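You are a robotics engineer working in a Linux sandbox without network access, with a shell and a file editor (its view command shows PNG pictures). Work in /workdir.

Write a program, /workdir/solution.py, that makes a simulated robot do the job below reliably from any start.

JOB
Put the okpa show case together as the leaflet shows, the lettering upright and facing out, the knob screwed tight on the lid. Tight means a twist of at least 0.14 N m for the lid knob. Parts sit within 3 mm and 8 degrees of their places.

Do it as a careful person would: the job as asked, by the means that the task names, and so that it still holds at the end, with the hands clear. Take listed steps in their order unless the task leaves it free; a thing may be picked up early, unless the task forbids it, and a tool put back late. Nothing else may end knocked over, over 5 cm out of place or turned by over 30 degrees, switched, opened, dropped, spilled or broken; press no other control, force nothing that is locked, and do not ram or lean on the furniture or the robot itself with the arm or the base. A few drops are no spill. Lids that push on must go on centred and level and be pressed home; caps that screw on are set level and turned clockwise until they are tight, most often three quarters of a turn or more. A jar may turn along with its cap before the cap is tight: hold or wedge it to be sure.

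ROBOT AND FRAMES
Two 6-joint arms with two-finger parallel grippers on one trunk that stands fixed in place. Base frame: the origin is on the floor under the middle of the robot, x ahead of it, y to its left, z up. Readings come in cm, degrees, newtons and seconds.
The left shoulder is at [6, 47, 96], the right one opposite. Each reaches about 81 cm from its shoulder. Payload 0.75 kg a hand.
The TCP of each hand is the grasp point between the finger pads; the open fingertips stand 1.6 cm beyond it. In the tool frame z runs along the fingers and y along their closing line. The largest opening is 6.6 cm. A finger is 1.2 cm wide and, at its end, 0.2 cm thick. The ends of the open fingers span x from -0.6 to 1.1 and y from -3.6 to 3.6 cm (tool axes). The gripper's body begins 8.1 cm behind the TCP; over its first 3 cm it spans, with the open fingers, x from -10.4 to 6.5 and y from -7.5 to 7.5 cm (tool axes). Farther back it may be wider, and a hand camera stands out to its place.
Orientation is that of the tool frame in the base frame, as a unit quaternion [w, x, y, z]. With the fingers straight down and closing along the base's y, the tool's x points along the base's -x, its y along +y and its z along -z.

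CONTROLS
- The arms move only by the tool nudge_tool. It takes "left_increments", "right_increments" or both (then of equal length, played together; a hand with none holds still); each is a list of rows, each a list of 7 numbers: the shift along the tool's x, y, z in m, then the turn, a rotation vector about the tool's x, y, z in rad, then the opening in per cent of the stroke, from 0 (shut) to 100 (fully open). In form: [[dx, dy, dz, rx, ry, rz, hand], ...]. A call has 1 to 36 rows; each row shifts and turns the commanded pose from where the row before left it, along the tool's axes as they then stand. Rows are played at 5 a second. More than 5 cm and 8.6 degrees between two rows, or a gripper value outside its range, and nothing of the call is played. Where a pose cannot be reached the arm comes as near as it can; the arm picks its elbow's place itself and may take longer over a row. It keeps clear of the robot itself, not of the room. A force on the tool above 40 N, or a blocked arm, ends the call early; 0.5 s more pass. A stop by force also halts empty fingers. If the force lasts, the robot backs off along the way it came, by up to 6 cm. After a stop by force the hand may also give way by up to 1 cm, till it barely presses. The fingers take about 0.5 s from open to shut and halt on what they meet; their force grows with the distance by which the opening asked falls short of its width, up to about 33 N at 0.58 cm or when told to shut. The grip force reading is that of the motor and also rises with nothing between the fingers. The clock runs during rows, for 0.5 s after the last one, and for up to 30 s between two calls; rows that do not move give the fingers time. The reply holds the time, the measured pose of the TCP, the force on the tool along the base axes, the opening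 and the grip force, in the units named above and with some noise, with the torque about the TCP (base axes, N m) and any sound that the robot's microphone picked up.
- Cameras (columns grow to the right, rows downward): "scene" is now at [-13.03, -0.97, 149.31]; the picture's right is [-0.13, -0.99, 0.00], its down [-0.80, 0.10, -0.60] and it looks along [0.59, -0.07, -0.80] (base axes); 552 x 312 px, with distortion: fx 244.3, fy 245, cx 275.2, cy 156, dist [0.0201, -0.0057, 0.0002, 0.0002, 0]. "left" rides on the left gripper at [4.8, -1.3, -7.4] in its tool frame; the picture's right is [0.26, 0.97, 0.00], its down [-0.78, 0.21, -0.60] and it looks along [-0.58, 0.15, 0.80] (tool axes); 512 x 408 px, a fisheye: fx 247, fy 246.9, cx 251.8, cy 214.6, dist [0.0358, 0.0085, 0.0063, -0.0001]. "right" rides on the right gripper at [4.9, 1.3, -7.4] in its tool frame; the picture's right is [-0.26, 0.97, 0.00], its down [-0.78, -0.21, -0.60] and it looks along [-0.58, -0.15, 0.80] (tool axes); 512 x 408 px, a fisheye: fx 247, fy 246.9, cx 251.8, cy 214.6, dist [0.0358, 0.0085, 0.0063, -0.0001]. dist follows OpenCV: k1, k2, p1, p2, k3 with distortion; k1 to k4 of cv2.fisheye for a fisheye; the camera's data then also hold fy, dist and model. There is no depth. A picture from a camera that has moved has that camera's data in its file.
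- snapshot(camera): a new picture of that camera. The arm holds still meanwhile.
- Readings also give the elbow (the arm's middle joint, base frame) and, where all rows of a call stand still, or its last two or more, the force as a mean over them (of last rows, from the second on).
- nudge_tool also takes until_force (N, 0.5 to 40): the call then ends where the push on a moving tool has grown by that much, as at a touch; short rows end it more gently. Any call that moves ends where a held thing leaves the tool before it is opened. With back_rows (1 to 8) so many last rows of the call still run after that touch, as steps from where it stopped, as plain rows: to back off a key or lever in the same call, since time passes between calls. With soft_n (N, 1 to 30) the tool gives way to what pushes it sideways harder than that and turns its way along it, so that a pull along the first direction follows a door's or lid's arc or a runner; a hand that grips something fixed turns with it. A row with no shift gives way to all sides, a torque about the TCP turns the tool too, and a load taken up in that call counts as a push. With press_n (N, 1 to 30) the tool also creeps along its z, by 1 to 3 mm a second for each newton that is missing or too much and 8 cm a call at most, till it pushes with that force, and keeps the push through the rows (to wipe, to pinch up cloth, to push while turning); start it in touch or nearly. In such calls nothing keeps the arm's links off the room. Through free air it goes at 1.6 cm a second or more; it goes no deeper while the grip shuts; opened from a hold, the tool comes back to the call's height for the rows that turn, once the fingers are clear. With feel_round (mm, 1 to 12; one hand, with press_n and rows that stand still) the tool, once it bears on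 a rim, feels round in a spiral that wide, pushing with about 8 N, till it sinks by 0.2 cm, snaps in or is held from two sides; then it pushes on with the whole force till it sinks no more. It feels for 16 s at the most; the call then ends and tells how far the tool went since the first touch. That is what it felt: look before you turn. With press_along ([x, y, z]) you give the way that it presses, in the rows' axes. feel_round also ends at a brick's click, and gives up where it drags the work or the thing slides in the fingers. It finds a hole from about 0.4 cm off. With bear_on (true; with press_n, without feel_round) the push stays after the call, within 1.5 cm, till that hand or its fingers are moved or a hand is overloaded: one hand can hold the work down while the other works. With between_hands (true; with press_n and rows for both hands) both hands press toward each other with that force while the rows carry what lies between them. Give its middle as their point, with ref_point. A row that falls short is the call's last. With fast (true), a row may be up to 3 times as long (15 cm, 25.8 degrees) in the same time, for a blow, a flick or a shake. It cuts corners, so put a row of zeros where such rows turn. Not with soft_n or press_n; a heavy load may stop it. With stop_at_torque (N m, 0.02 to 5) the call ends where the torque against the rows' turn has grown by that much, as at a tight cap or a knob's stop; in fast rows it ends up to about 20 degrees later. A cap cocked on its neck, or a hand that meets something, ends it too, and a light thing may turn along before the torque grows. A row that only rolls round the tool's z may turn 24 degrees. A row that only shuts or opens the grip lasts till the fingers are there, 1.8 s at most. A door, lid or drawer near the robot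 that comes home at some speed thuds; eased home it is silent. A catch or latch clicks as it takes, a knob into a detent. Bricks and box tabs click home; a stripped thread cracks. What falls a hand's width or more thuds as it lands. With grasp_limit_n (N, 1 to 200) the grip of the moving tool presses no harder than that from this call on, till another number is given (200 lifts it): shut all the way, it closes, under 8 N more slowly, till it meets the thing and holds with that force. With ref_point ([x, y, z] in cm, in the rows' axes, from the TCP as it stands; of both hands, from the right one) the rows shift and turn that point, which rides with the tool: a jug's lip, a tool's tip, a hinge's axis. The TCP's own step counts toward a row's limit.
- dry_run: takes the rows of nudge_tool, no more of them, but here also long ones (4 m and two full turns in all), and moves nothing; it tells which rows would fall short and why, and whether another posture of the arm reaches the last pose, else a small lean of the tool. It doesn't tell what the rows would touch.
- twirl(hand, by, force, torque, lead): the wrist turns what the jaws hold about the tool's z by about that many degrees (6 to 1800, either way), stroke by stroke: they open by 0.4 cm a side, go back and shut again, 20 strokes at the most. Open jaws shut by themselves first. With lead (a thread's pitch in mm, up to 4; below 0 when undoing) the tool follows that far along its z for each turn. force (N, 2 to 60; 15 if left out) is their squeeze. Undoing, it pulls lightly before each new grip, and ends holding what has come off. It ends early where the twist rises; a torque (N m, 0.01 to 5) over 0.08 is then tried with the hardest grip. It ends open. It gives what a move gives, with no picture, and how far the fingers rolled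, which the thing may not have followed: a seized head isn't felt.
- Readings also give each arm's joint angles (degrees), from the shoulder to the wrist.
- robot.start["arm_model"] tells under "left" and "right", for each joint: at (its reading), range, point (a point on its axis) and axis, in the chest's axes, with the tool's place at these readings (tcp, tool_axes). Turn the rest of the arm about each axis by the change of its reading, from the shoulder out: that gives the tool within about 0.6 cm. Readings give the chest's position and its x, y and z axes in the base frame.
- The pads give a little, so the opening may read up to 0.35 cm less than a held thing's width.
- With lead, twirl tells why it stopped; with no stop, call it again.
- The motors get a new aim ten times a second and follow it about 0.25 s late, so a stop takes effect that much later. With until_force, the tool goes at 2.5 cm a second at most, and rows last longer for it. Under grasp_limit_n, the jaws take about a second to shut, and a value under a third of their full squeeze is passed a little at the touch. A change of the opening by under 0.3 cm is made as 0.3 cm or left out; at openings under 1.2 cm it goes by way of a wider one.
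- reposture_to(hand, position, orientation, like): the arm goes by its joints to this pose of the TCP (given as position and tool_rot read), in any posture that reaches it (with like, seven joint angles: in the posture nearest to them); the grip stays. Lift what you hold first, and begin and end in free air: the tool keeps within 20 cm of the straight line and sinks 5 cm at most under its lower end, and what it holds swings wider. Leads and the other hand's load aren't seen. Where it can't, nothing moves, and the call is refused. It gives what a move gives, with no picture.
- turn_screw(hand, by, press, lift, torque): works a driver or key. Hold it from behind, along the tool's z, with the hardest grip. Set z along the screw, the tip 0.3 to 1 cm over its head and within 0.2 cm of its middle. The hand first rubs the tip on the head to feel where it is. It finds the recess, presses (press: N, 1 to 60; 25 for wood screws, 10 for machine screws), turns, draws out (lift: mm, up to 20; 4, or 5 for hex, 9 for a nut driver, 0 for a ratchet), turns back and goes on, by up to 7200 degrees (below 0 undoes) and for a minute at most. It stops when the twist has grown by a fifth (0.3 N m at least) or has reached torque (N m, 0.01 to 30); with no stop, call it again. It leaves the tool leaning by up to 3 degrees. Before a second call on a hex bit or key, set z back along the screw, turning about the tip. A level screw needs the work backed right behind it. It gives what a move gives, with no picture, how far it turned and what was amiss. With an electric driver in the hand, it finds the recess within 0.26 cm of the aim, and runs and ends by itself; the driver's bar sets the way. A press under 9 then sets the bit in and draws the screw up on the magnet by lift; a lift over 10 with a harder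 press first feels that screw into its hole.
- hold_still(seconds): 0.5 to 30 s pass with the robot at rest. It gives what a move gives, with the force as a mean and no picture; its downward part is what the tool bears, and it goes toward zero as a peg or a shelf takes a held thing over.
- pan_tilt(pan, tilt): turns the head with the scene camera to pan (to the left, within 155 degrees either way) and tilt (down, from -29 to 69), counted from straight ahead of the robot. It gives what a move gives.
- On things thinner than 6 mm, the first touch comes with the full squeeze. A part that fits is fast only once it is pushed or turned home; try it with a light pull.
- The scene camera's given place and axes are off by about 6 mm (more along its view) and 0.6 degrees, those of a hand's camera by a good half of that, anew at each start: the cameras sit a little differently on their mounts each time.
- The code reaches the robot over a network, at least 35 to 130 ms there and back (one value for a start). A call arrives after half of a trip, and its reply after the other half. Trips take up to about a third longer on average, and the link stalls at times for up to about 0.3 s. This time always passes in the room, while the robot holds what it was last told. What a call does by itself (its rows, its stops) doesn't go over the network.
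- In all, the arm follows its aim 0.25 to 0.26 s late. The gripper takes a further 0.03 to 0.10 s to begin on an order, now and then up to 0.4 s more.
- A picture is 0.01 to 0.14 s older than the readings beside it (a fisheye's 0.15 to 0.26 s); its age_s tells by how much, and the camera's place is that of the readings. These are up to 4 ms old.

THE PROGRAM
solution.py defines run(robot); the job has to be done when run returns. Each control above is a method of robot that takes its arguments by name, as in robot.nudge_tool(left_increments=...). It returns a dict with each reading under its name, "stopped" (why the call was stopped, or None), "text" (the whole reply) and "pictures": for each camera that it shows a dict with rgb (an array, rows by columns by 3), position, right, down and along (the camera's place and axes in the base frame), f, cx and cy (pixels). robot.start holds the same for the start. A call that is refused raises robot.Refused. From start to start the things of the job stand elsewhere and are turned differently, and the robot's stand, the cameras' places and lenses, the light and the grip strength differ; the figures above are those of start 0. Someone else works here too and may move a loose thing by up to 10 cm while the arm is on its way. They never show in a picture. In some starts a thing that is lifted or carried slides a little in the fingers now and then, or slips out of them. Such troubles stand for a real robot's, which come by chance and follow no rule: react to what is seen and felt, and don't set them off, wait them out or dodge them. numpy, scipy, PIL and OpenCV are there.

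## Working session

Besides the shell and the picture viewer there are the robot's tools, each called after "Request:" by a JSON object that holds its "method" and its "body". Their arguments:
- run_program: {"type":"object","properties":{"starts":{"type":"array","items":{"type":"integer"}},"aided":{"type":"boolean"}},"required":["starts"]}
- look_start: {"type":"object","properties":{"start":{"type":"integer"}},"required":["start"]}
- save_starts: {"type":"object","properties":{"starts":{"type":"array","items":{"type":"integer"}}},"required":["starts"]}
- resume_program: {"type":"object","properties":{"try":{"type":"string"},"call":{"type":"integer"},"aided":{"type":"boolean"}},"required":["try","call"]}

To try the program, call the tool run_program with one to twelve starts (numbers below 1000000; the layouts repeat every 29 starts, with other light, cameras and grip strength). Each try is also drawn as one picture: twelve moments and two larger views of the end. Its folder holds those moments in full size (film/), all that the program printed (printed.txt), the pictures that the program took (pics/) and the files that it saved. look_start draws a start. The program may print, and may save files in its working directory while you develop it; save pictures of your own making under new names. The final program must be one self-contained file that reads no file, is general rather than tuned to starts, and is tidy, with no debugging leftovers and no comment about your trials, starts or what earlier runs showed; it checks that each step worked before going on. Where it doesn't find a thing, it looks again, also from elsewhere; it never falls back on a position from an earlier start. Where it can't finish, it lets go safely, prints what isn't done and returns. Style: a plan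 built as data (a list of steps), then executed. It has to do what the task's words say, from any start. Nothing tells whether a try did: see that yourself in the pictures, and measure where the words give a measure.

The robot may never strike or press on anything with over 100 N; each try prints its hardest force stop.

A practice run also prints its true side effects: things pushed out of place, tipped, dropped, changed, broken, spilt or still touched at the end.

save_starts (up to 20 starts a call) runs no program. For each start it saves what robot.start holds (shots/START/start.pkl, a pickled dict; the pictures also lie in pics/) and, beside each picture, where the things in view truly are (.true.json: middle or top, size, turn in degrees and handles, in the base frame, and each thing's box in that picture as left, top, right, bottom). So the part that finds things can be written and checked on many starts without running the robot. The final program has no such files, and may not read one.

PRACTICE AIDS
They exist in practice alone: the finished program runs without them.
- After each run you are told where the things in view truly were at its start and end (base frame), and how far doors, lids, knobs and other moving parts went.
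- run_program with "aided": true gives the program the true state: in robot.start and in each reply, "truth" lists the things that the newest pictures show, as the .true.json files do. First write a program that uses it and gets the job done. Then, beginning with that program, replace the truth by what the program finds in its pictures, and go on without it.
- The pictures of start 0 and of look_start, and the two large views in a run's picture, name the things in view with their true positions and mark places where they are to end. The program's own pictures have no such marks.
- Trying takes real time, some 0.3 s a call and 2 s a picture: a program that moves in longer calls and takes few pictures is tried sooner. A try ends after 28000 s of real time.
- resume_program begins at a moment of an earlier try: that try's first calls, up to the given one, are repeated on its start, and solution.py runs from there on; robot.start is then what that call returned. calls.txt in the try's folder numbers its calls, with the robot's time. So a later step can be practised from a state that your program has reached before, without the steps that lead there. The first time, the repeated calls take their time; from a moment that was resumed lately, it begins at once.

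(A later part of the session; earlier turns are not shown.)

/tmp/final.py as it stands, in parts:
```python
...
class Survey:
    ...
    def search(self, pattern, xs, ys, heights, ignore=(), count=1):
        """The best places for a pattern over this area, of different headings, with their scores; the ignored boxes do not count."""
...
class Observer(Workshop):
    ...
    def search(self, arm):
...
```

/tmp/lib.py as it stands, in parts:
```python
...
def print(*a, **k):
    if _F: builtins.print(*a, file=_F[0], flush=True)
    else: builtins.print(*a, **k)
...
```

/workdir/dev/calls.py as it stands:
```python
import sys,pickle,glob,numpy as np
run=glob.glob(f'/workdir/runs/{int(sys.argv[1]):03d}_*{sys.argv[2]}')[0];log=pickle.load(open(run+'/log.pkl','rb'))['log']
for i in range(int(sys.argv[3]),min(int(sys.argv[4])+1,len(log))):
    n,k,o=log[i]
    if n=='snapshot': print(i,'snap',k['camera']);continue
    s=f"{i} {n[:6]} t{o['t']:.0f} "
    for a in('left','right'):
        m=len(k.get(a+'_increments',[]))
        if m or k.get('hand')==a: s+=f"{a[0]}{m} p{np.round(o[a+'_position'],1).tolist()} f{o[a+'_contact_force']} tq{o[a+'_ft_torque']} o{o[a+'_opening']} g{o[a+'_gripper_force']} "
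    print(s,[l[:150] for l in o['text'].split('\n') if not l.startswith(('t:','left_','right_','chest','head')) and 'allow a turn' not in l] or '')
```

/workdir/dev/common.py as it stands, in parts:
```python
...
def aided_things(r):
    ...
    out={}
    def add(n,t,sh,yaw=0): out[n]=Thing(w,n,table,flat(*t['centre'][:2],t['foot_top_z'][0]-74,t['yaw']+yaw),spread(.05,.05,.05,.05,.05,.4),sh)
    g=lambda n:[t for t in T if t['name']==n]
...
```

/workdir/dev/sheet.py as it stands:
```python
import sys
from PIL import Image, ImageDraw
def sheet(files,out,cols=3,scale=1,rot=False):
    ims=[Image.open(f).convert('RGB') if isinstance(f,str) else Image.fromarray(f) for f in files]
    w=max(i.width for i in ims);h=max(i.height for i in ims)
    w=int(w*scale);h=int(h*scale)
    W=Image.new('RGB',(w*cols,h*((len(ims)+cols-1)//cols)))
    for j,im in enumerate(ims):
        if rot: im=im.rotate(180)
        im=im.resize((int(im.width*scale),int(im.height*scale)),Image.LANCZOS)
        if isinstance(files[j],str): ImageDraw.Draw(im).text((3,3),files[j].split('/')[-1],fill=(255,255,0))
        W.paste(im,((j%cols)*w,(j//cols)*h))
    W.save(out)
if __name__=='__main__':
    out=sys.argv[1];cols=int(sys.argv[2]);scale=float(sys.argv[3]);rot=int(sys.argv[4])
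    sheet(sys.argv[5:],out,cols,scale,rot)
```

Request:
{"method": "run_program", "body": {"starts": [64,65,66,67,68,69,70,71,72,73,74,83], "aided": true}}

```text
start 64: the program ran to its end; ended at 1301 s after 610 calls; force stops 0; side effects: none; picture: runs/028_start64/film.png
truly, at the start (base frame, cm): show case plinth middle [55.2, -4.4, 75.3], turned -92.0 degrees; corner post middle [61.8, 39.2, 82.6], turned 91.0 degrees; corner post middle [61.9, 33.2, 82.6], turned -89.0 degrees; corner post middle [62.0, 27.2, 82.6], turned -179.0 degrees; corner post middle [62.2, 21.2, 82.6], turned 1.0 degrees; top frame middle [44.0, 28.3, 75.8], turned -89.0 degrees; lettered pane middle [51.1, -35.5, 81.2], turned -90.0 degrees; short pane middle [54.8, -35.5, 81.2], turned -90.0 degrees; short pane middle [58.5, -35.5, 81.2], turned -90.0 degrees; long plain pane middle [62.2, -35.5, 81.2], turned -90.0 degrees; show case lid middle [39.3, -42.5, 76.8], turned -102.0 degrees; lid knob middle [44.0, 27.8, 76.1], turned 91.0 degrees; pane board middle [47.5, -35.5, 75.5], turned -90.0 degrees; post board middle [49.5, 28.4, 75.3], turned -89.0 degrees
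truly, at the end (base frame, cm): show case plinth middle [38.5, -6.7, 75.3], turned -91.0 degrees; corner post middle [30.2, -18.0, 82.3], turned -2.0 degrees; corner post middle [30.8, 5.0, 82.3], turned -91.0 degrees; top frame middle [38.5, -6.7, 90.2], turned 89.0 degrees; lettered pane middle [30.5, -6.4, 82.9], turned -92.0 degrees; short pane middle [38.1, -18.3, 82.9], turned -2.0 degrees; show case lid middle [38.4, -6.7, 92.3], turned -92.0 degrees; lid knob middle [38.4, -6.7, 94.3], turned 110.0 degrees; pane board middle [47.5, -35.5, 75.5], turned -90.0 degrees; post board middle [49.5, 28.4, 75.3], turned -89.0 degrees
407 slide in the lettered  - the lettered pane has shifted in the fingers

start 65: the program ran to its end; ended at 1070 s after 485 calls; force stops 0; side effects: none; picture: runs/028_start65/film.png
truly, at the start (base frame, cm): show case plinth middle [51.7, 2.3, 75.3], turned 178.0 degrees; corner post middle [59.0, 42.6, 82.6], turned 98.0 degrees; corner post middle [59.8, 36.6, 82.6], turned -82.0 degrees; corner post middle [60.6, 30.7, 82.6], turned -172.0 degrees; corner post middle [61.4, 24.7, 82.6], turned 8.0 degrees; top frame middle [42.5, 29.7, 75.8], turned -82.0 degrees; lettered pane middle [50.6, -31.1, 81.2], turned -89.0 degrees; short pane middle [54.3, -31.1, 81.2], turned -89.0 degrees; short pane middle [58.0, -31.0, 81.2], turned -89.0 degrees; long plain pane middle [61.7, -31.0, 81.2], turned -89.0 degrees; show case lid middle [40.5, -33.4, 76.8], turned 96.0 degrees; lid knob middle [42.6, 29.2, 76.1], turned 98.0 degrees; post board middle [48.0, 30.5, 75.3], turned -82.0 degrees
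truly, at the end (base frame, cm): show case plinth middle [42.0, -5.3, 75.3], turned 178.0 degrees; corner post middle [30.8, 3.1, 82.3], turned -92.0 degrees; corner post middle [53.2, -13.7, 82.3], turned 88.0 degrees; corner post middle [30.2, -12.9, 82.3], turned -2.0 degrees; top frame middle [41.9, -5.3, 90.2], turned -2.0 degrees; lettered pane middle [41.6, -13.3, 82.9], turned -2.0 degrees; short pane middle [30.5, -4.8, 82.9], turned -92.0 degrees; show case lid middle [41.9, -5.4, 92.3], turned 178.0 degrees; lid knob middle [41.9, -5.4, 94.3], turned 23.0 degrees; pane board middle [47.0, -31.2, 75.5], turned -89.0 degrees; post board middle [48.0, 30.5, 75.3], turned -82.0 degrees

start 66: the program ran to its end; ended at 1116 s after 534 calls; force stops 0; side effects: none; picture: runs/028_start66/film.png
truly, at the start (base frame, cm): show case plinth middle [49.1, -4.5, 75.3], turned 180.0 degrees; corner post middle [61.0, 36.7, 82.6], turned 88.0 degrees; corner post middle [60.7, 30.7, 82.6], turned -92.0 degrees; corner post middle [60.5, 24.7, 82.6], turned 178.0 degrees; corner post middle [60.2, 18.7, 82.6], turned -2.0 degrees; top frame middle [42.3, 30.1, 75.8], turned -105.0 degrees; lettered pane middle [50.7, -36.3, 81.2], turned -93.0 degrees; short pane middle [54.4, -36.5, 81.2], turned -93.0 degrees; short pane middle [58.1, -36.7, 81.2], turned -93.0 degrees; long plain pane middle [61.8, -36.9, 81.2], turned -93.0 degrees; show case lid middle [39.3, -35.7, 76.8], turned -93.0 degrees; lid knob middle [64.5, 12.6, 75.8], turned -129.0 degrees; pane board middle [47.1, -36.1, 75.5], turned -93.0 degrees; yellow t-shirt middle [65.0, 54.4, 77.5], its own corners (two of the hem, then the upper outer ends) [[64.5, 46.3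, 74.2], [62.7, 53.9, 74.1], [74.8, 56.0, 74.1], [57.7, 48.3, 74.3]], the middle of its top edge [70.3, 63.6, 74.2], 17% lying open
truly, at the end (base frame, cm): show case plinth middle [41.0, -8.7, 75.3], turned 179.0 degrees; corner post middle [29.4, -16.5, 82.3], turned -1.0 degrees; corner post middle [29.6, -0.5, 82.3], turned -90.0 degrees; corner post middle [52.6, -0.8, 82.3], turned 179.0 degrees; corner post middle [52.4, -16.8, 82.3], turned 90.0 degrees; top frame middle [41.0, -8.6, 90.2], turned 0.0 degrees; lettered pane middle [40.9, -16.7, 82.9], turned -1.0 degrees; short pane middle [52.5, -8.7, 82.9], turned 89.0 degrees; short pane middle [29.5, -8.4, 82.9], turned -91.0 degrees; long plain pane middle [41.2, -0.6, 82.9], turned 179.0 degrees; show case lid middle [41.1, -8.6, 92.3], turned 0.0 degrees; lid knob middle [41.1, -8.6, 94.3], turned -173.0 degrees; pane board middle [47.1, -36.1, 75.5], turned -93.0 degrees; post board middle [48.0, 26.7, 75.3], turned -92.0 degrees

start 67: the program ran to its end; ended at 1060 s after 499 calls; force stops 0; side effects: none; picture: runs/028_start67/film.png
truly, at the start (base frame, cm): show case plinth middle [46.5, 7.9, 75.3], turned 174.0 degrees; corner post middle [55.3, 50.0, 82.6], turned 90.0 degrees; corner post middle [55.3, 44.0, 82.6], turned -90.0 degrees; corner post middle [55.3, 38.0, 82.6], turned 180.0 degrees; corner post middle [55.3, 32.0, 82.6], turned 0.0 degrees; top frame middle [37.3, 39.6, 75.8], turned -90.0 degrees; lettered pane middle [46.8, -20.5, 81.2], turned -88.0 degrees; short pane middle [50.5, -20.4, 81.2], turned -88.0 degrees; short pane middle [54.2, -20.3, 81.2], turned -88.0 degrees; long plain pane middle [57.9, -20.2, 81.2], turned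 -88.0 degrees; show case lid middle [35.4, -20.9, 76.8], turned -88.0 degrees; lid knob middle [50.8, 49.3, 76.1], turned 14.0 degrees; pane board middle [43.2, -20.7, 75.5], turned -88.0 degrees; post board middle [42.8, 39.5, 75.3], turned -90.0 degrees
truly, at the end (base frame, cm): show case plinth middle [38.2, 7.5, 75.3], turned -166.0 degrees; corner post middle [51.3, 2.5, 82.3], turned 104.0 degrees; corner post middle [29.0, -3.0, 82.3], turned 14.0 degrees; corner post middle [25.1, 12.5, 82.3], turned -76.0 degrees; top frame middle [38.2, 7.5, 90.2], turned 14.0 degrees; lettered pane middle [40.1, -0.3, 82.9], turned 14.0 degrees; short pane middle [26.9, 4.8, 82.9], turned -76.0 degrees; long plain pane middle [36.3, 15.3, 82.9], turned -166.0 degrees; show case lid middle [38.2, 7.6, 92.3], turned -165.0 degrees; lid knob middle [38.2, 7.6, 94.3], turned -78.0 degrees; post board middle [42.8, 39.5, 75.3], turned -90.0 degrees; pane board middle [43.2, -20.7, 75.5], turned -88.0 degrees

start 68: the program ran to its end; ended at 1831 s after 595 calls; force stops 0; side effects: none; picture: runs/028_start68/film.png
truly, at the start (base frame, cm): show case plinth middle [42.5, 1.2, 75.3], turned -169.0 degrees; corner post middle [55.9, 43.5, 82.6], turned 92.0 degrees; corner post middle [56.1, 37.5, 82.6], turned -88.0 degrees; corner post middle [56.3, 31.5, 82.6], turned -178.0 degrees; corner post middle [56.5, 25.5, 82.6], turned 2.0 degrees; top frame middle [38.3, 32.4, 75.8], turned -88.0 degrees; lettered pane middle [47.0, -29.1, 81.2], turned -83.0 degrees; short pane middle [50.6, -28.7, 81.2], turned -83.0 degrees; short pane middle [54.3, -28.3, 81.2], turned -83.0 degrees; long plain pane middle [58.0, -27.8, 81.2],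 turned -83.0 degrees; show case lid middle [35.7, -30.5, 76.8], turned -83.0 degrees; lid knob middle [51.1, 40.1, 76.1], turned -96.0 degrees; yellow t-shirt middle [60.0, 59.4, 77.5], its own corners (two of the hem, then the upper outer ends) [[59.5, 51.3, 74.2], [57.7, 58.9, 74.1], [69.8, 61.0, 74.1], [52.7, 53.3, 74.3]], the middle of its top edge [65.3, 68.6, 74.2], 17% lying open
truly, at the end (base frame, cm): show case plinth middle [38.0, -4.1, 75.3], turned -175.0 degrees; corner post middle [27.3, -13.2, 82.3], turned 5.0 degrees; corner post middle [50.2, -10.9, 82.3], turned 96.0 degrees; corner post middle [25.8, 2.8, 82.3], turned -84.0 degrees; top frame middle [38.0, -4.1, 90.2], turned 5.0 degrees; lettered pane middle [38.7, -12.1, 82.9], turned 5.0 degrees; short pane middle [26.5, -5.2, 82.9], turned -85.0 degrees; long plain pane middle [37.2, 3.9, 82.9], turned -175.0 degrees; show case lid middle [38.7, -0.2, 93.0], turned 153.0 degrees; lid knob middle [38.7, -0.2, 95.0], turned -15.0 degrees; post board middle [43.8, 32.6, 75.3], turned -88.0 degrees; pane board middle [43.4, -29.5, 75.5], turned -83.0 degrees
568 screw the knob tight - the knob does not get tight
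588 screw the knob tight - the right hand meets something on its way
590 screw the knob tight - the knob is out of reach from above
592 screw the knob tight - the knob is out of reach from above
593 screw the knob tight - the knob is out of reach from above

start 69: the program ran to its end; ended at 1041 s after 502 calls; force stops 0; side effects: none; picture: runs/028_start69/film.png
truly, at the start (base frame, cm): show case plinth middle [47.4, 4.0, 75.3], turned -89.0 degrees; corner post middle [58.5, 46.8, 82.6], turned 95.0 degrees; corner post middle [59.0, 40.8, 82.6], turned -85.0 degrees; corner post middle [59.5, 34.8, 82.6], turned -175.0 degrees; corner post middle [60.0, 28.8, 82.6], turned 5.0 degrees; top frame middle [41.4, 34.8, 75.8], turned -85.0 degrees; lettered pane middle [50.9, -26.2, 81.2], turned -90.0 degrees; short pane middle [54.6, -26.2, 81.2], turned -90.0 degrees; short pane middle [58.3, -26.2, 81.2], turned -90.0 degrees; long plain pane middle [62.0, -26.2, 81.2], turned -90.0 degrees; show case lid middle [39.5, -26.2, 76.8], turned -90.0 degrees; lid knob middle [41.4, 34.3, 76.1], turned 95.0 degrees; pane board middle [47.3, -26.2, 75.5], turned -90.0 degrees; post board middle [46.9, 35.2, 75.3], turned -85.0 degrees; show case leaflet middle [78.9, 5.9, 87.3], turned -90.0 degrees
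truly, at the end (base frame, cm): show case plinth middle [39.1, 5.7, 75.3], turned -89.0 degrees; corner post middle [31.3, -6.0, 82.3], turned 1.0 degrees; corner post middle [31.0, 17.1, 82.3], turned -90.0 degrees; top frame middle [39.2, 5.6, 90.2], turned 91.0 degrees; lettered pane middle [31.1, 5.5, 82.9], turned -90.0 degrees; short pane middle [39.3, -5.9, 82.9], turned -179.0 degrees; show case lid middle [39.2, 5.6, 92.3], turned -90.0 degrees; lid knob middle [39.2, 5.6, 94.3], turned -168.0 degrees; post board middle [46.9, 35.2, 75.3], turned -85.0 degrees; pane board middle [47.3, -26.2, 75.5], turned -90.0 degrees
359 set the top frame on t - the top frame is not where it was

start 70: the program ran to its end; ended at 1020 s after 524 calls; force stops 0; side effects: none; picture: runs/028_start70/film.png
truly, at the start (base frame, cm): show case plinth middle [41.9, -12.6, 75.3], turned -98.0 degrees; corner post middle [54.9, 30.6, 82.6], turned 92.0 degrees; corner post middle [55.0, 24.6, 82.6], turned -88.0 degrees; corner post middle [55.2, 18.6, 82.6], turned -178.0 degrees; corner post middle [55.4, 12.6, 82.6], turned 2.0 degrees; top frame middle [37.2, 19.6, 75.8], turned -88.0 degrees; lettered pane middle [46.0, -44.5, 81.2], turned -94.0 degrees; short pane middle [49.7, -44.7, 81.2], turned -94.0 degrees; short pane middle [53.4, -44.9, 81.2], turned -94.0 degrees; long plain pane middle [57.1, -45.2, 81.2], turned -94.0 degrees; show case lid middle [34.6, -43.8, 76.8], turned -94.0 degrees; lid knob middle [58.6, 6.6, 76.1], turned 2.0 degrees; post board middle [42.7, 19.8, 75.3], turned -88.0 degrees
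truly, at the end (base frame, cm): show case plinth middle [33.3, -9.4, 75.3], turned -92.0 degrees; corner post middle [24.9, -20.7, 82.3], turned -2.0 degrees; corner post middle [25.6, 2.4, 82.3], turned -92.0 degrees; corner post middle [40.9, -21.1, 82.3], turned 89.0 degrees; top frame middle [33.3, -9.4, 90.2], turned 88.0 degrees; lettered pane middle [25.3, -9.0, 82.9], turned -92.0 degrees; short pane middle [32.9, -20.9, 82.9], turned -2.0 degrees; long plain pane middle [41.3, -9.7, 82.9], turned 88.0 degrees; show case lid middle [33.3, -9.3, 92.3], turned 89.0 degrees; lid knob middle [33.3, -9.3, 94.3], turned -19.0 degrees; pane board middle [42.4, -44.2, 75.5], turned -94.0 degrees; post board middle [42.7, 19.8, 75.3], turned -88.0 degrees; yellow t-shirt middle [60.0, 49.4, 77.5], its own corners (two of the hem, then the upper outer ends) [[59.5, 41.3, 74.2], [57.7, 48.9, 74.1], [69.8, 51.0, 74.1], [52.7, 43.3, 74.3]], the middle of its top edge [65.3, 58.6, 74.2], 17% lying open

start 71: the program ran to its end; ended at 1112 s after 502 calls; force stops 0; side effects: none; picture: runs/028_start71/film.png
truly, at the start (base frame, cm): show case plinth middle [47.4, 4.2, 75.3], turned 81.0 degrees; corner post middle [54.3, 46.0, 82.6], turned 90.0 degrees; corner post middle [54.4, 40.0, 82.6], turned -90.0 degrees; corner post middle [54.4, 34.0, 82.6], turned -180.0 degrees; corner post middle [54.4, 28.0, 82.6], turned 0.0 degrees; top frame middle [36.4, 35.4, 75.8], turned -90.0 degrees; lettered pane middle [46.7, -30.8, 81.2], turned -96.0 degrees; short pane middle [50.4, -31.2, 81.2], turned -96.0 degrees; short pane middle [54.1, -31.6, 81.2], turned -96.0 degrees; long plain pane middle [57.7, -31.9, 81.2], turned -96.0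 degrees; show case lid middle [35.3, -29.7, 76.8], turned -96.0 degrees; lid knob middle [36.4, 34.9, 76.1], turned 90.0 degrees; pane board middle [43.1, -30.5, 75.5], turned -96.0 degrees; yellow t-shirt middle [60.0, 64.4, 77.5], its own corners (two of the hem, then the upper outer ends) [[59.5, 56.3, 74.2], [57.7, 63.9, 74.1], [69.8, 66.0, 74.1], [52.7, 58.3, 74.3]], the middle of its top edge [65.3, 73.6, 74.2], 17% lying open
truly, at the end (base frame, cm): show case plinth middle [32.9, 4.1, 75.3], turned 89.0 degrees; corner post middle [40.8, -7.6, 82.4], turned 89.0 degrees; corner post middle [24.8, -7.4, 82.4], turned -1.0 degrees; corner post middle [25.1, 15.7, 82.3], turned -91.0 degrees; top frame middle [33.0, 4.0, 90.2], turned 89.0 degrees; lettered pane middle [25.0, 4.0, 82.9], turned -91.0 degrees; short pane middle [33.2, 15.5, 82.9], turned 179.0 degrees; short pane middle [32.9, -7.5, 82.9], turned -1.0 degrees; show case lid middle [37.5, 4.5, 93.0], turned 83.0 degrees; lid knob middle [37.5, 4.5, 95.0], turned 70.0 degrees; post board middle [41.9, 35.4, 75.3], turned -90.0 degrees; pane board middle [43.1, -30.5, 75.5], turned -96.0 degrees
348 set the top frame on t - the arm stopped on its way: stopped in row 7 (left hand): the held thi
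488 screw the knob tight - the knob is not where it was
491 screw the knob tight - the knob is not where it was
494 screw the knob tight - the knob is not where it was
497 screw the knob tight - the knob is not where it was
500 screw the knob tight - the knob is not where it was

start 72: the program ran to its end; ended at 1152 s after 505 calls; force stops 0; side effects: none; picture: runs/028_start72/film.png
truly, at the start (base frame, cm): show case plinth middle [44.7, 8.1, 75.3], turned 0.0 degrees; corner post middle [60.6, 45.2, 82.6], turned 89.0 degrees; corner post middle [60.4, 39.2, 82.6], turned -91.0 degrees; corner post middle [60.3, 33.2, 82.6], turned 179.0 degrees; corner post middle [60.2, 27.2, 82.6], turned -1.0 degrees; top frame middle [42.3, 35.1, 75.8], turned -91.0 degrees; lettered pane middle [51.2, -23.7, 81.2], turned -84.0 degrees; short pane middle [54.9, -23.4, 81.2], turned -84.0 degrees; short pane middle [58.6, -23.0, 81.2], turned -84.0 degrees; long plain pane middle [62.2, -22.6, 81.2], turned -84.0 degrees; show case lid middle [38.3, -27.2, 76.8], turned 81.0 degrees; lid knob middle [55.1, 30.2, 76.1], turned -90.0 degrees; pane board middle [47.6, -24.1, 75.5], turned -84.0 degrees; yellow t-shirt middle [65.0, 64.4, 77.5], its own corners (two of the hem, then the upper outer ends) [[64.5, 56.3, 74.2], [62.7, 63.9, 74.1], [74.8, 66.0, 74.1], [57.7, 58.3, 74.3]], the middle of its top edge [70.3, 73.6, 74.2], 17% lying open
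truly, at the end (base frame, cm): show case plinth middle [41.1, 9.6, 75.3], turned 1.0 degrees; corner post middle [29.7, 1.4, 82.3], turned 1.0 degrees; corner post middle [29.4, 17.4, 82.3], turned -89.0 degrees; top frame middle [41.1, 9.6, 90.2], turned 1.0 degrees; lettered pane middle [41.2, 1.6, 82.9], turned 1.0 degrees; short pane middle [29.5, 9.4, 82.9], turned -89.0 degrees; long plain pane middle [41.0, 17.6, 82.9], turned 1.0 degrees; show case lid middle [41.2, 9.6, 92.3], turned -179.0 degrees; lid knob middle [41.2, 9.6, 94.3], turned 165.0 degrees; post board middle [47.8, 35.0, 75.3], turned -91.0 degrees; pane board middle [47.5, -24.1, 75.5], turned -84.0 degrees

start 73: the program ran to its end; ended at 1043 s after 516 calls; force stops 0; side effects: none; picture: runs/028_start73/film.png
truly, at the start (base frame, cm): show case plinth middle [40.3, -6.7, 75.3], turned -16.0 degrees; corner post middle [55.9, 36.3, 82.6], turned 88.0 degrees; corner post middle [55.7, 30.3, 82.6], turned -92.0 degrees; corner post middle [55.5, 24.3, 82.6], turned 178.0 degrees; corner post middle [55.4, 18.3, 82.6], turned -2.0 degrees; top frame middle [37.6, 26.4, 75.8], turned -92.0 degrees; lettered pane middle [46.7, -38.3, 81.2], turned -91.0 degrees; short pane middle [50.4, -38.4, 81.2], turned -91.0 degrees; short pane middle [54.1, -38.4, 81.2], turned -91.0 degrees; long plain pane middle [57.8, -38.5, 81.2], turned -91.0 degrees; show case lid middle [35.3, -38.1, 76.8], turned -91.0 degrees; lid knob middle [55.4, 10.8, 75.8], turned -89.0 degrees; pane board middle [43.1, -38.2, 75.5], turned -91.0 degrees; yellow t-shirt middle [60.0, 54.4, 77.5], its own corners (two of the hem, then the upper outer ends) [[59.5, 46.3, 74.2],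 [57.7, 53.9, 74.1], [69.8, 56.0, 74.1], [52.7, 48.3, 74.3]], the middle of its top edge [65.3, 63.6, 74.2], 17% lying open; show case leaflet middle [75.1, -3.7, 87.3], turned -82.0 degrees
truly, at the end (base frame, cm): show case plinth middle [36.8, -7.0, 75.3], turned -4.0 degrees; corner post middle [24.8, -14.2, 82.3], turned -4.0 degrees; corner post middle [25.9, 1.7, 82.3], turned -94.0 degrees; top frame middle [36.8, -7.0, 90.2], turned -4.0 degrees; lettered pane middle [36.2, -15.0, 82.9], turned -4.0 degrees; short pane middle [25.3, -6.3, 82.9], turned 86.0 degrees; show case lid middle [36.7, -7.0, 92.3], turned 177.0 degrees; lid knob middle [36.7, -7.0, 94.3], turned -66.0 degrees; pane board middle [43.1, -38.2, 75.5], turned -91.0 degrees; post board middle [43.1, 26.2, 75.3], turned -92.0 degrees; yellow t-shirt middle [60.0, 54.4, 77.5], its own corners (two of the hem, then the upper outer ends) [[59.5, 46.3, 74.2], [57.7, 53.9, 74.1], [69.8, 56.0, 74.1], [52.7, 48.3, 74.3]], the middle of its top edge [65.3, 63.6, 74.2], 17% lying open

start 74: the program ran to its end; ended at 1102 s after 540 calls; force stops 0; side effects: none; picture: runs/028_start74/film.png
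truly, at the start (base frame, cm): show case plinth middle [40.5, 2.4, 75.3], turned 14.0 degrees; corner post middle [55.3, 45.9, 82.6], turned 92.0 degrees; corner post middle [55.5, 39.9, 82.6], turned -88.0 degrees; corner post middle [55.8, 33.9, 82.6], turned -178.0 degrees; corner post middle [56.0, 27.9, 82.6], turned 2.0 degrees; top frame middle [37.7, 34.7, 75.8], turned -88.0 degrees; lettered pane middle [46.1, -25.5, 81.2], turned -90.0 degrees; short pane middle [49.8, -25.5, 81.2], turned -90.0 degrees; short pane middle [53.5, -25.5, 81.2], turned -90.0 degrees; long plain pane middle [57.2, -25.5, 81.2], turned -90.0 degrees; show case lid middle [34.7, -25.5, 76.8], turned -90.0 degrees; lid knob middle [56.4, 22.0, 76.1], turned 31.0 degrees; yellow t-shirt middle [60.0, 64.4, 77.5], its own corners (two of the hem, then the upper outer ends) [[59.5, 56.3, 74.2], [57.7, 63.9, 74.1], [69.8, 66.0, 74.1], [52.7, 58.3, 74.3]], the middle of its top edge [65.3, 73.6, 74.2], 17% lying open; pane board middle [42.5, -25.5, 75.5], turned -90.0 degrees
truly, at the end (base frame, cm): show case plinth middle [38.4, 6.1, 75.3], turned 13.0 degrees; corner post middle [29.0, -4.3, 82.3], turned 13.0 degrees; corner post middle [25.4, 11.3, 82.3], turned -77.0 degrees; top frame middle [38.4, 6.2, 90.2], turned 13.0 degrees; lettered pane middle [40.3, -1.6, 82.9], turned 13.0 degrees; short pane middle [27.1, 3.6, 82.9], turned 103.0 degrees; long plain pane middle [36.7, 13.9, 82.9], turned -167.0 degrees; show case lid middle [38.5, 6.2, 92.3], turned -166.0 degrees; lid knob middle [38.5, 6.2, 94.3], turned 44.0 degrees; post board middle [43.2, 34.9, 75.3], turned -88.0 degrees; pane board middle [42.5, -25.5, 75.5], turned -90.0 degrees
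204 slide in short pane 1 - the short pane has shifted in the fingers

start 83: the program ran to its end; ended at 1041 s after 508 calls; force stops 0; side effects: none; picture: runs/028_start83/film.png
truly, at the start (base frame, cm): show case plinth middle [47.2, -2.8, 75.3], turned -87.0 degrees; corner post middle [57.6, 40.7, 82.6], turned 88.0 degrees; corner post middle [57.4, 34.7, 82.6], turned -92.0 degrees; corner post middle [57.1, 28.7, 82.6], turned 178.0 degrees; corner post middle [56.9, 22.7, 82.6], turned -2.0 degrees; top frame middle [39.2, 30.9, 75.8], turned -92.0 degrees; lettered pane middle [46.2, -33.1, 81.2], turned -85.0 degrees; short pane middle [49.9, -32.7, 81.2], turned -85.0 degrees; short pane middle [53.5, -32.4, 81.2], turned -85.0 degrees; long plain pane middle [57.2, -32.1, 81.2], turned -85.0 degrees; show case lid middle [34.8, -34.0, 76.8], turned -85.0 degrees; lid knob middle [39.2, 30.4, 76.1], turned 88.0 degrees; pane board middle [42.6, -33.4, 75.5], turned -85.0 degrees; yellow t-shirt middle [60.0, 59.4, 77.5], its own corners (two of the hem, then the upper outer ends) [[59.5, 51.3, 74.2], [57.7, 58.9, 74.1], [69.8, 61.0, 74.1], [52.7, 53.3, 74.3]], the middle of its top edge [65.3, 68.6, 74.2], 17% lying open; post board middle [44.7, 30.7, 75.3], turned -92.0 degrees
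truly, at the end (base frame, cm): show case plinth middle [33.4, 2.5, 75.3], turned -92.0 degrees; corner post middle [25.0, -8.8, 82.3], turned -2.0 degrees; corner post middle [25.7, 14.2, 82.3], turned -92.0 degrees; top frame middle [33.4, 2.4, 90.2], turned -92.0 degrees; lettered pane middle [25.4, 2.7, 82.9], turned -92.0 degrees; short pane middle [33.1, -9.0, 82.9], turned -2.0 degrees; show case lid middle [33.4, 2.4, 92.3], turned 87.0 degrees; lid knob middle [33.4, 2.4, 94.3], turned 176.0 degrees; pane board middle [42.6, -33.4, 75.5], turned -85.0 degrees; post board middle [44.7, 30.7, 75.3], turned -92.0 degrees
```

```bash
cd /workdir; for s in 71 68; do echo == $s; awk '/DONE .* set the knob/{f=1} f' runs/028_start$s/dev.txt | sed -E "s/'name': 'lid knob', //; s/'foot_top_z'/z/" | cut -c1-250 | head -34; done
```

```text
== 71
DONE 449 set the knob on the stud cpu 166
  truth [{'centre': [32.8, 4.1, 94.7], 'yaw': 76.0, 'tilt': 0, z: [93.5, 95.9]}] [ 33.49   3.93  93.48  -0.03   0.1  -18.96]
   wide 454 l knob same 0.67 [ 0.11 -0.02 -0.34  0.34  0.2   0.17]
  at grasp [-0.05 -0.08  0.08 -0.16  0.08 -0.08] [0.12 0.06 0.08 0.31 0.23 0.98]
  !! 456 twirl None ['fingers rolled: 450.0', 'strokes: 5']
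twirl None 450.0 5 [{'centre': [32.9, 4.2, 95.0], 'yaw': -12.0, 'tilt': 3, z: [93.7, 96.3]}]
   wide 459 l top frame same 1.00 [ 0.02  0.22 -0.27  0.15  0.36  2.09]
screwed [ 0.16 -0.12  2.86  0.01 -0.03 71.88] [33.42  4.1  73.99  0.04  0.01 87.12]
   see 461 l lid 0.40 49 False
   wide 461 l knob same 0.80 [ 0.21  0.21  0.27 -0.02 -0.34  0.13]
   wide 463 l top frame same 0.99 [ 0.01  0.25 -0.16 -0.3  -0.18  1.47]
   wide 463 l knob same 0.73 [-0.2  -0.09  0.38 -0.04 -0.38 -0.3 ]
  at grasp [ 0.04 -0.02  0.12 -0.15 -0.18  0.6 ] [0.13 0.11 0.09 0.32 0.23 1.14]
  !! 465 twirl None ['fingers rolled: 450.0', 'strokes: 8']
twirl None 450.0 8 [{'centre': [32.7, 4.3, 95.0], 'yaw': -91.0, 'tilt': 3, z: [93.7, 96.3]}]
   wide 468 l lid same 0.77 [-0.22 -0.36  0.56  0.07 -0.26 -4.11]
   wide 468 l top frame same 0.83 [ 0.04  0.33 -0.67 -0.12  0.44  2.35]
screwed [ 0.03 -0.03  2.8   0.02 -0.03 72.34] [33.43  4.12 73.99  0.04  0.01 84.91]
   wide 470 l top frame same 1.00 [ 0.02 -0.03 -0.14 -0.31 -0.12  0.97]
   wide 470 l knob same 0.78 [ 0.3   0.2   0.29 -0.23 -0.36  0.9 ]
   wide 472 l top frame same 1.00 [ 0.16 -0.02 -0.21 -0.08 -0.12  0.38]
   wide 472 l knob same 0.77 [ 0.16  0.04  0.31 -0.14 -0.33  1.74]
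  at grasp [-0.07 -0.02  0.09 -0.02  0.08 -0.14] [0.11 0.05 0.08 0.34 0.24 1.18]
  !! 474 twirl None ['fingers rolled: 450.0', 'strokes: 7']
twirl None 450.0 7 [{'centre': [32.6, 4.2, 94.9], 'yaw': -174.0, 'tilt': 3, z: [93.6, 96.2]}]
   wide 477 l top frame same 0.84 [ 0.09  0.06 -0.45 -0.05  0.39  0.87]
screwed [ 0.17 -0.04  2.86  0.03 -0.02 74.39] [33.48  3.97 73.99  0.04  0.01 85.44]
   wide 479 l lid same 0.61 [-0.07 -0.07  0.52 -0.12 -1.   -0.05]
   wide 479 l top frame same 1.00 [-0.28 -0.02 -0.58 -0.12  0.84  0.13]
   wide 481 l top frame same 1.00 [ 0.09  0.2  -0.2   0.24 -0.03  0.27]
  at grasp [-0.01 -0.06  0.06 -0.14  0.01  0.2 ] [0.06 0.02 0.07 0.14 0.19 0.93]
  !! 483 twirl the grip shut on nothing ['fingers rolled: 224.0', 'strokes: 4', 'stopped: the grip shut on nothing']
twirl the grip shut on nothing 224.0 4 [{'centre': [36.2, 5.7, 95.0], 'yaw': 73.0, 'tilt': 1, z: [93.8, 96.3]}]
   see 486 l lid 0.20 22 False
== 68
DONE 443 set the knob on the stud cpu 139
  truth [{'centre': [38.1, -4.2, 94.7], 'yaw': -162.0, 'tilt': 0, z: [93.5, 95.9]}] [ 38.23  -4.13  93.51   0.06   0.02 -66.21]
   see 446 r post board 0.90 19 False
   see 448 r post board 0.64 14 False
  at grasp [ 0.05 -0.09 -0.07 -0.14 -0.11  0.06] [0.07 0.14 0.08 0.12 0.15 0.57]
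  !! 450 twirl None ['fingers rolled: 450.0', 'strokes: 4']
twirl None 450.0 4 [{'centre': [37.9, -4.1, 95.0], 'yaw': 110.0, 'tilt': 3, z: [93.7, 96.3]}]
   wide 453 r top frame same 0.78 [ 0.    0.15 -0.34  0.11  0.11  0.95]
   wide 453 r knob same 0.76 [ 0.06 -0.24  0.2   0.12 -0.04  0.43]
screwed [ -0.14  -0.04   3.14   0.01  -0.   -71.7 ] [37.99 -4.4  74.03  0.03 -0.02  4.51]
   wide 455 r top frame same 1.00 [ 0.2   0.17  0.03 -0.17 -0.18  0.72]
   wide 457 r top frame same 1.00 [-0.15  0.31 -0.12  0.14  0.16  0.99]
  at grasp [-0.04  0.12  0.15 -0.15  0.43 -0.08] [0.08 0.15 0.08 0.16 0.18 0.82]
  !! 460 twirl None ['fingers rolled: 286.0', 'strokes: 5']
twirl None 286.0 5 [{'centre': [37.9, -4.4, 94.9], 'yaw': -170.0, 'tilt': 3, z: [93.6, 96.2]}]
   wide 463 r lid same 0.67 [-0.61 -0.56  0.54  0.19 -0.06 -0.47]
   see 463 r top frame 0.41 34 False
   wide 463 r pane board same 0.91 [ 0.35  0.63 -0.28  0.38 -0.05  1.05]
screwed [ -0.12   0.05   3.16   0.02  -0.01 -72.06] [37.92 -4.5  74.03  0.03 -0.02  4.16]
   see 465 r post board 0.95 19 False
   wide 465 r knob same 0.79 [-0.13  0.3   0.04  0.2   0.   -0.13]
   wide 467 r top frame same 1.00 [-0.01  0.09 -0.12 -0.14 -0.02  0.19]
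  at grasp [ 0.05 -0.07  0.15 -0.06  0.09  0.02] [0.08 0.16 0.09 0.2  0.19 0.89]
  !! 470 twirl None ['fingers rolled: 324.0', 'strokes: 4']
twirl None 324.0 4 [{'centre': [37.8, -4.5, 94.9], 'yaw': -129.0, 'tilt': 3, z: [93.6, 96.3]}]
   wide 473 r top frame same 0.61 [-0.04  0.01 -0.3  -0.26  0.1   1.34]
   wide 473 r knob same 0.81 [ 0.12 -0.23 -0.04 -0.05 -0.14  0.05]
screwed [  0.03   0.11   3.27   0.02  -0.03 -71.88] [37.87 -4.33 74.03  0.03 -0.02  4.37]
   wide 475 r top frame same 0.94 [ 0.19  0.04 -0.09 -0.02 -0.11  1.23]
   wide 477 r top frame same 0.99 [ 0.01  0.13 -0.11 -0.05  0.06  0.22]
   see 477 r post board 0.90 18 False
  at grasp [ 0.07 -0.11  0.06  0.11 -0.11  0.04] [0.08 0.16 0.09 0.15 0.18 0.85]
  !! 480 twirl None ['fingers rolled: 449.0', 'strokes: 6']
twirl None 449.0 6 [{'centre': [38.6, -3.7, 95.1], 'yaw': 148.0, 'tilt': 0, z: [93.9, 96.3]}]
```

```bash
cd /workdir; for r in runs/02[5678]_start*; do echo -n "${r:5} "; awk '/DONE .* set the knob/{f=1} f' $r/dev.txt | grep "^twirl" | python3 -c "
import sys,re
o=[]
for l in list(sys.stdin)[:5]:
    m=re.search(r'^twirl (.*?) ([\d.]+) (\d+) .*?(?:centre.: \[.*?, ([\d.]+)\].*tilt.: (\d+)|\[\])',l)
    o.append('%s%s/%s z%s t%s'%('' if m.group(1)=='None' else 'T' if 'torque asked' in m.group(1) else '?',m.group(2)[:-2],m.group(3),(m.group(4) or '')[1:],m.group(5)))
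print(' | '.join(o))"; done | awk 'NF>1' | cut -c1-130; python3 dev/calls.py 28 start71 450 458 | cut -c1-170;  python3 dev/calls.py 28 start68 444 452 | cut -c1-170
```

```text
025_start29 450/4 z4.6 t0 | 450/4 z4.5 t0 | 293/5 z4.4 t0 | T288/5 z4.3 t0 | T13/2 z4.3 t0
025_start30 450/6 z4.6 t0 | 450/8 z4.5 t0 | 450/4 z4.4 t0 | T106/3 z4.3 t0 | T13/2 z4.3 t0
025_start31 450/4 z4.6 t0 | 450/8 z4.5 t0 | 398/5 z4.4 t0 | T170/4 z4.3 t0 | T13/2 z4.3 t0
025_start32 450/6 z4.6 t0 | 421/5 z4.5 t0 | 450/4 z4.4 t0 | T228/5 z4.3 t0 | T1/2 z4.3 t0
025_start33 295/5 z4.6 t0 | 450/7 z4.5 t0 | 376/5 z4.4 t0 | 286/6 z4.3 t0 | T50/2 z4.3 t0
025_start34 450/4 z4.6 t0 | ?276/6 z4.5 t0 | 450/8 z4.4 t0 | 278/7 z4.3 t0 | T13/2 z4.3 t0
025_start37 450/6 z4.6 t0 | 450/4 z4.5 t0 | 450/8 z4.4 t0 | 172/5 z4.3 t0 | T0/2 z4.3 t0
025_start38 450/4 z4.6 t0 | 450/6 z4.5 t0 | 450/4 z4.4 t0 | T171/4 z4.3 t0 | T26/2 z4.3 t0
025_start39 441/5 z4.6 t0 | 450/7 z4.5 t0 | 353/5 z4.4 t0 | T189/4 z4.3 t0 | T6/2 z4.3 t0
026_start41 450/4 z4.6 t0 | 450/4 z4.5 t0 | 450/4 z4.4 t0 | T176/4 z4.3 t0 | T14/2 z4.3 t0
026_start42 450/4 z4.6 t0 | 411/5 z4.5 t0 | 450/4 z4.4 t0 | 245/5 z4.3 t0 | T13/2 z4.3 t0
026_start43 450/4 z4.6 t0 | 450/4 z4.5 t0 | 450/4 z4.4 t0 | T120/3 z4.3 t0 | T33/2 z4.3 t0
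026_start44 358/5 z4.6 t0 | 450/4 z4.5 t0 | 450/5 z4.4 t0 | T171/4 z4.3 t0 | 81/4 z4.3 t0
026_start45 450/8 z4.6 t0 | 450/4 z4.5 t0 | 450/4 z4.4 t0 | T166/4 z4.3 t0 | T12/2 z4.3 t0
026_start47 450/4 z4.6 t0 | 315/5 z4.5 t0 | 450/7 z4.4 t0 | T232/4 z4.3 t0 | T13/2 z4.3 t0
026_start48 450/5 z4.6 t0 | 295/5 z4.5 t0 | 450/4 z4.4 t0 | T313/5 z4.3 t0 | T49/2 z4.3 t0
026_start49 450/5 z4.6 t0 | 450/5 z4.5 t0 | 450/5 z4.4 t0 | ?141/4 z4.3 t0 | T13/2 z4.3 t0
026_start50 367/5 z4.6 t0 | 450/8 z4.5 t0 | 362/5 z4.4 t0 | T254/5 z4.3 t0 | T8/2 z4.3 t0
026_start51 450/4 z4.6 t0 | 322/5 z4.5 t0 | 450/4 z4.4 t0 | T222/4 z4.3 t0 | T6/2 z4.3 t0
026_start52 450/6 z4.6 t0 | 450/4 z4.5 t0 | 450/6 z4.4 t0 | T196/4 z4.3 t0 | T8/2 z4.3 t0
027_start53 450/4 z4.6 t0 | 450/4 z4.5 t0 | 450/5 z4.4 t0 | T171/5 z4.3 t0 | T0/2 z4.3 t0
027_start55 450/4 z4.6 t0 | 450/4 z4.5 t0 | 450/7 z4.4 t0 | T144/3 z4.3 t0 | T7/2 z4.3 t0
027_start56 220/5 z4.7 t0 | 404/7 z4.6 t0 | 375/6 z4.5 t0 | 449/6 z4.3 t0 | T14/2 z4.3 t0
027_start57 450/4 z4.6 t0 | 426/6 z4.5 t0 | 450/4 z4.4 t0 | T176/4 z4.3 t0 | T26/2 z4.3 t0
027_start58 448/4 z4.6 t0 | 402/6 z4.5 t0 | 450/8 z4.4 t0 | T166/4 z4.3 t0 | T8/2 z4.3 t0
027_start59 450/6 z4.6 t0 | 450/5 z4.5 t0 | 450/4 z4.4 t0 | T176/4 z4.3 t0 | T25/2 z4.3 t0
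027_start60 442/5 z4.6 t0 | 450/4 z4.5 t0 | 450/5 z4.4 t0 | T133/3 z4.3 t0 | T18/2 z4.3 t0
027_start61 324/4 z4.6 t0 | 327/5 z4.6 t0 | 403/7 z4.4 t0 | 303/4 z4.4 t0 | T110/3 z4.3 t0
027_start62 450/4 z4.6 t0 | 379/5 z4.5 t0 | 450/4 z4.4 t0 | T229/4 z4.3 t0 | T23/2 z4.3 t0
027_start63 ?196/5 z4.7 t0 | 343/5 z4.6 t0 | ?212/5 z4.5 t0 | 450/6 z4.4 t0 | T287/6 z4.3 t0
027_start75 450/4 z4.6 t0 | 450/4 z4.5 t0 | 352/5 z4.4 t0 | T194/4 z4.3 t0 | T12/2 z4.3 t0
028_start64 308/5 z4.6 t0 | 352/5 z4.5 t0 | 351/5 z4.5 t0 | 437/8 z4.3 t0 | T13/2 z4.3 t0
028_start65 302/5 z4.6 t0 | 450/5 z4.5 t0 | 428/7 z4.4 t0 | T274/5 z4.3 t0 | T14/2 z4.3 t0
028_start66 450/7 z4.6 t0 | 450/4 z4.5 t0 | 450/7 z4.4 t0 | T118/3 z4.3 t0 | T0/2 z4.3 t0
028_start67 341/6 z4.6 t0 | 450/4 z4.5 t0 | 450/4 z4.4 t0 | T212/4 z4.3 t0 | T6/2 z4.3 t0
028_start68 450/4 z5.0 t3 | 286/5 z4.9 t3 | 324/4 z4.9 t3 | 449/6 z5.1 t0 | 450/6 z5.0 t0
028_start69 450/4 z4.6 t0 | 450/4 z4.5 t0 | 293/5 z4.4 t0 | T247/4 z4.3 t0 | T25/2 z4.3 t0
028_start70 450/4 z4.6 t0 | 450/4 z4.5 t0 | 450/6 z4.4 t0 | T159/3 z4.3 t0 | T8/2 z4.3 t0
028_start71 450/5 z5.0 t3 | 450/8 z5.0 t3 | 450/7 z4.9 t3 | ?224/4 z5.0 t1
028_start72 295/5 z4.6 t0 | 450/8 z4.5 t0 | 386/5 z4.4 t0 | T309/4 z4.3 t0 | T5/2 z4.3 t0
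028_start73 450/4 z4.6 t0 | 450/7 z4.5 t0 | 450/5 z4.4 t0 | T171/4 z4.3 t0 | T28/2 z4.3 t0
028_start74 450/5 z4.6 t0 | 450/7 z4.5 t0 | 450/4 z4.4 t0 | 173/5 z4.3 t0 | T18/2 z4.3 t0
028_start83 450/4 z4.6 t0 | 450/5 z4.5 t0 | 450/4 z4.4 t0 | T128/3 z4.3 t0 | T0/2 z4.3 t0
450 nudge_ t790 r14 p[29.5, -39.9, 106.2] f[1.9, 1.0, 1.0] tq[0.07, -0.03, -0.02] o6.6 g0.0  
451 nudge_ t793 l14 p[33.2, 4.7, 102.8] f[-3.2, 5.3, -1.3] tq[-0.04, 0.01, -0.06] o5.37 g0.0  
452 snap left
453 nudge_ t795 l6 p[33.4, 4.7, 98.5] f[3.1, -5.3, 1.1] tq[0.05, 0.0, -0.02] o5.37 g0.0  
454 snap left
455 nudge_ t797 l6 p[33.4, 4.7, 95.0] f[1.1, -0.4, 1.5] tq[0.01, 0.05, -0.06] o5.37 g0.0  
456 twirl t852 l0 p[33.5, 5.3, 94.5] f[-2.6, 2.4, -0.7] tq[0.02, 0.04, 0.03] o6.6 g0.2  ['fingers rolled: 450.0', 'strokes: 5']
457 nudge_ t853 l2 p[33.5, 5.3, 94.5] f[-2.2, 2.2, -0.2] tq[-0.01, 0.04, 0.03] o6.6 g0.0  
458 nudge_ t855 l9 p[33.9, 5.0, 101.8] f[-3.4, 5.0, -0.9] tq[-0.05, 0.01, -0.02] o6.6 g0.0  
444 nudge_ t765 l17 p[30.3, 40.2, 105.9] f[1.9, -1.9, 1.2] tq[-0.04, 0.0, 0.04] o5.38 g0.0  
445 nudge_ t769 r18 p[37.5, -7.7, 99.4] f[-3.4, -4.6, -1.5] tq[0.04, -0.01, 0.06] o5.4 g0.1  
446 snap right
447 nudge_ t771 r5 p[38.0, -5.6, 96.9] f[-2.8, -5.0, -0.9] tq[-0.05, 0.01, 0.03] o5.4 g0.1  
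448 snap right
449 nudge_ t773 r4 p[38.4, -4.3, 95.4] f[-3.8, -5.2, -1.7] tq[-0.06, 0.03, 0.03] o5.4 g0.0  
450 twirl t805 r0 p[38.1, -4.1, 95.7] f[-0.1, -1.7, 0.0] tq[-0.06, -0.01, 0.03] o5.1 g0.0  ['fingers rolled: 450.0', 'strokes: 4']
451 nudge_ t806 r2 p[38.1, -4.0, 95.7] f[0.7, -0.5, 0.5] tq[-0.03, -0.01, -0.01] o6.6 g0.0  
452 nudge_ t809 r10 p[36.7, -0.7, 100.6] f[-0.6, -1.7, 0.5] tq[0.0, 0.01, -0.03] o6.6 g0.1  
```

```bash
cd /workdir; python3 dev/lv.py runs/028_start71 3 1 -o 454 459 461 463 468 477
```

```text
(no output)
```

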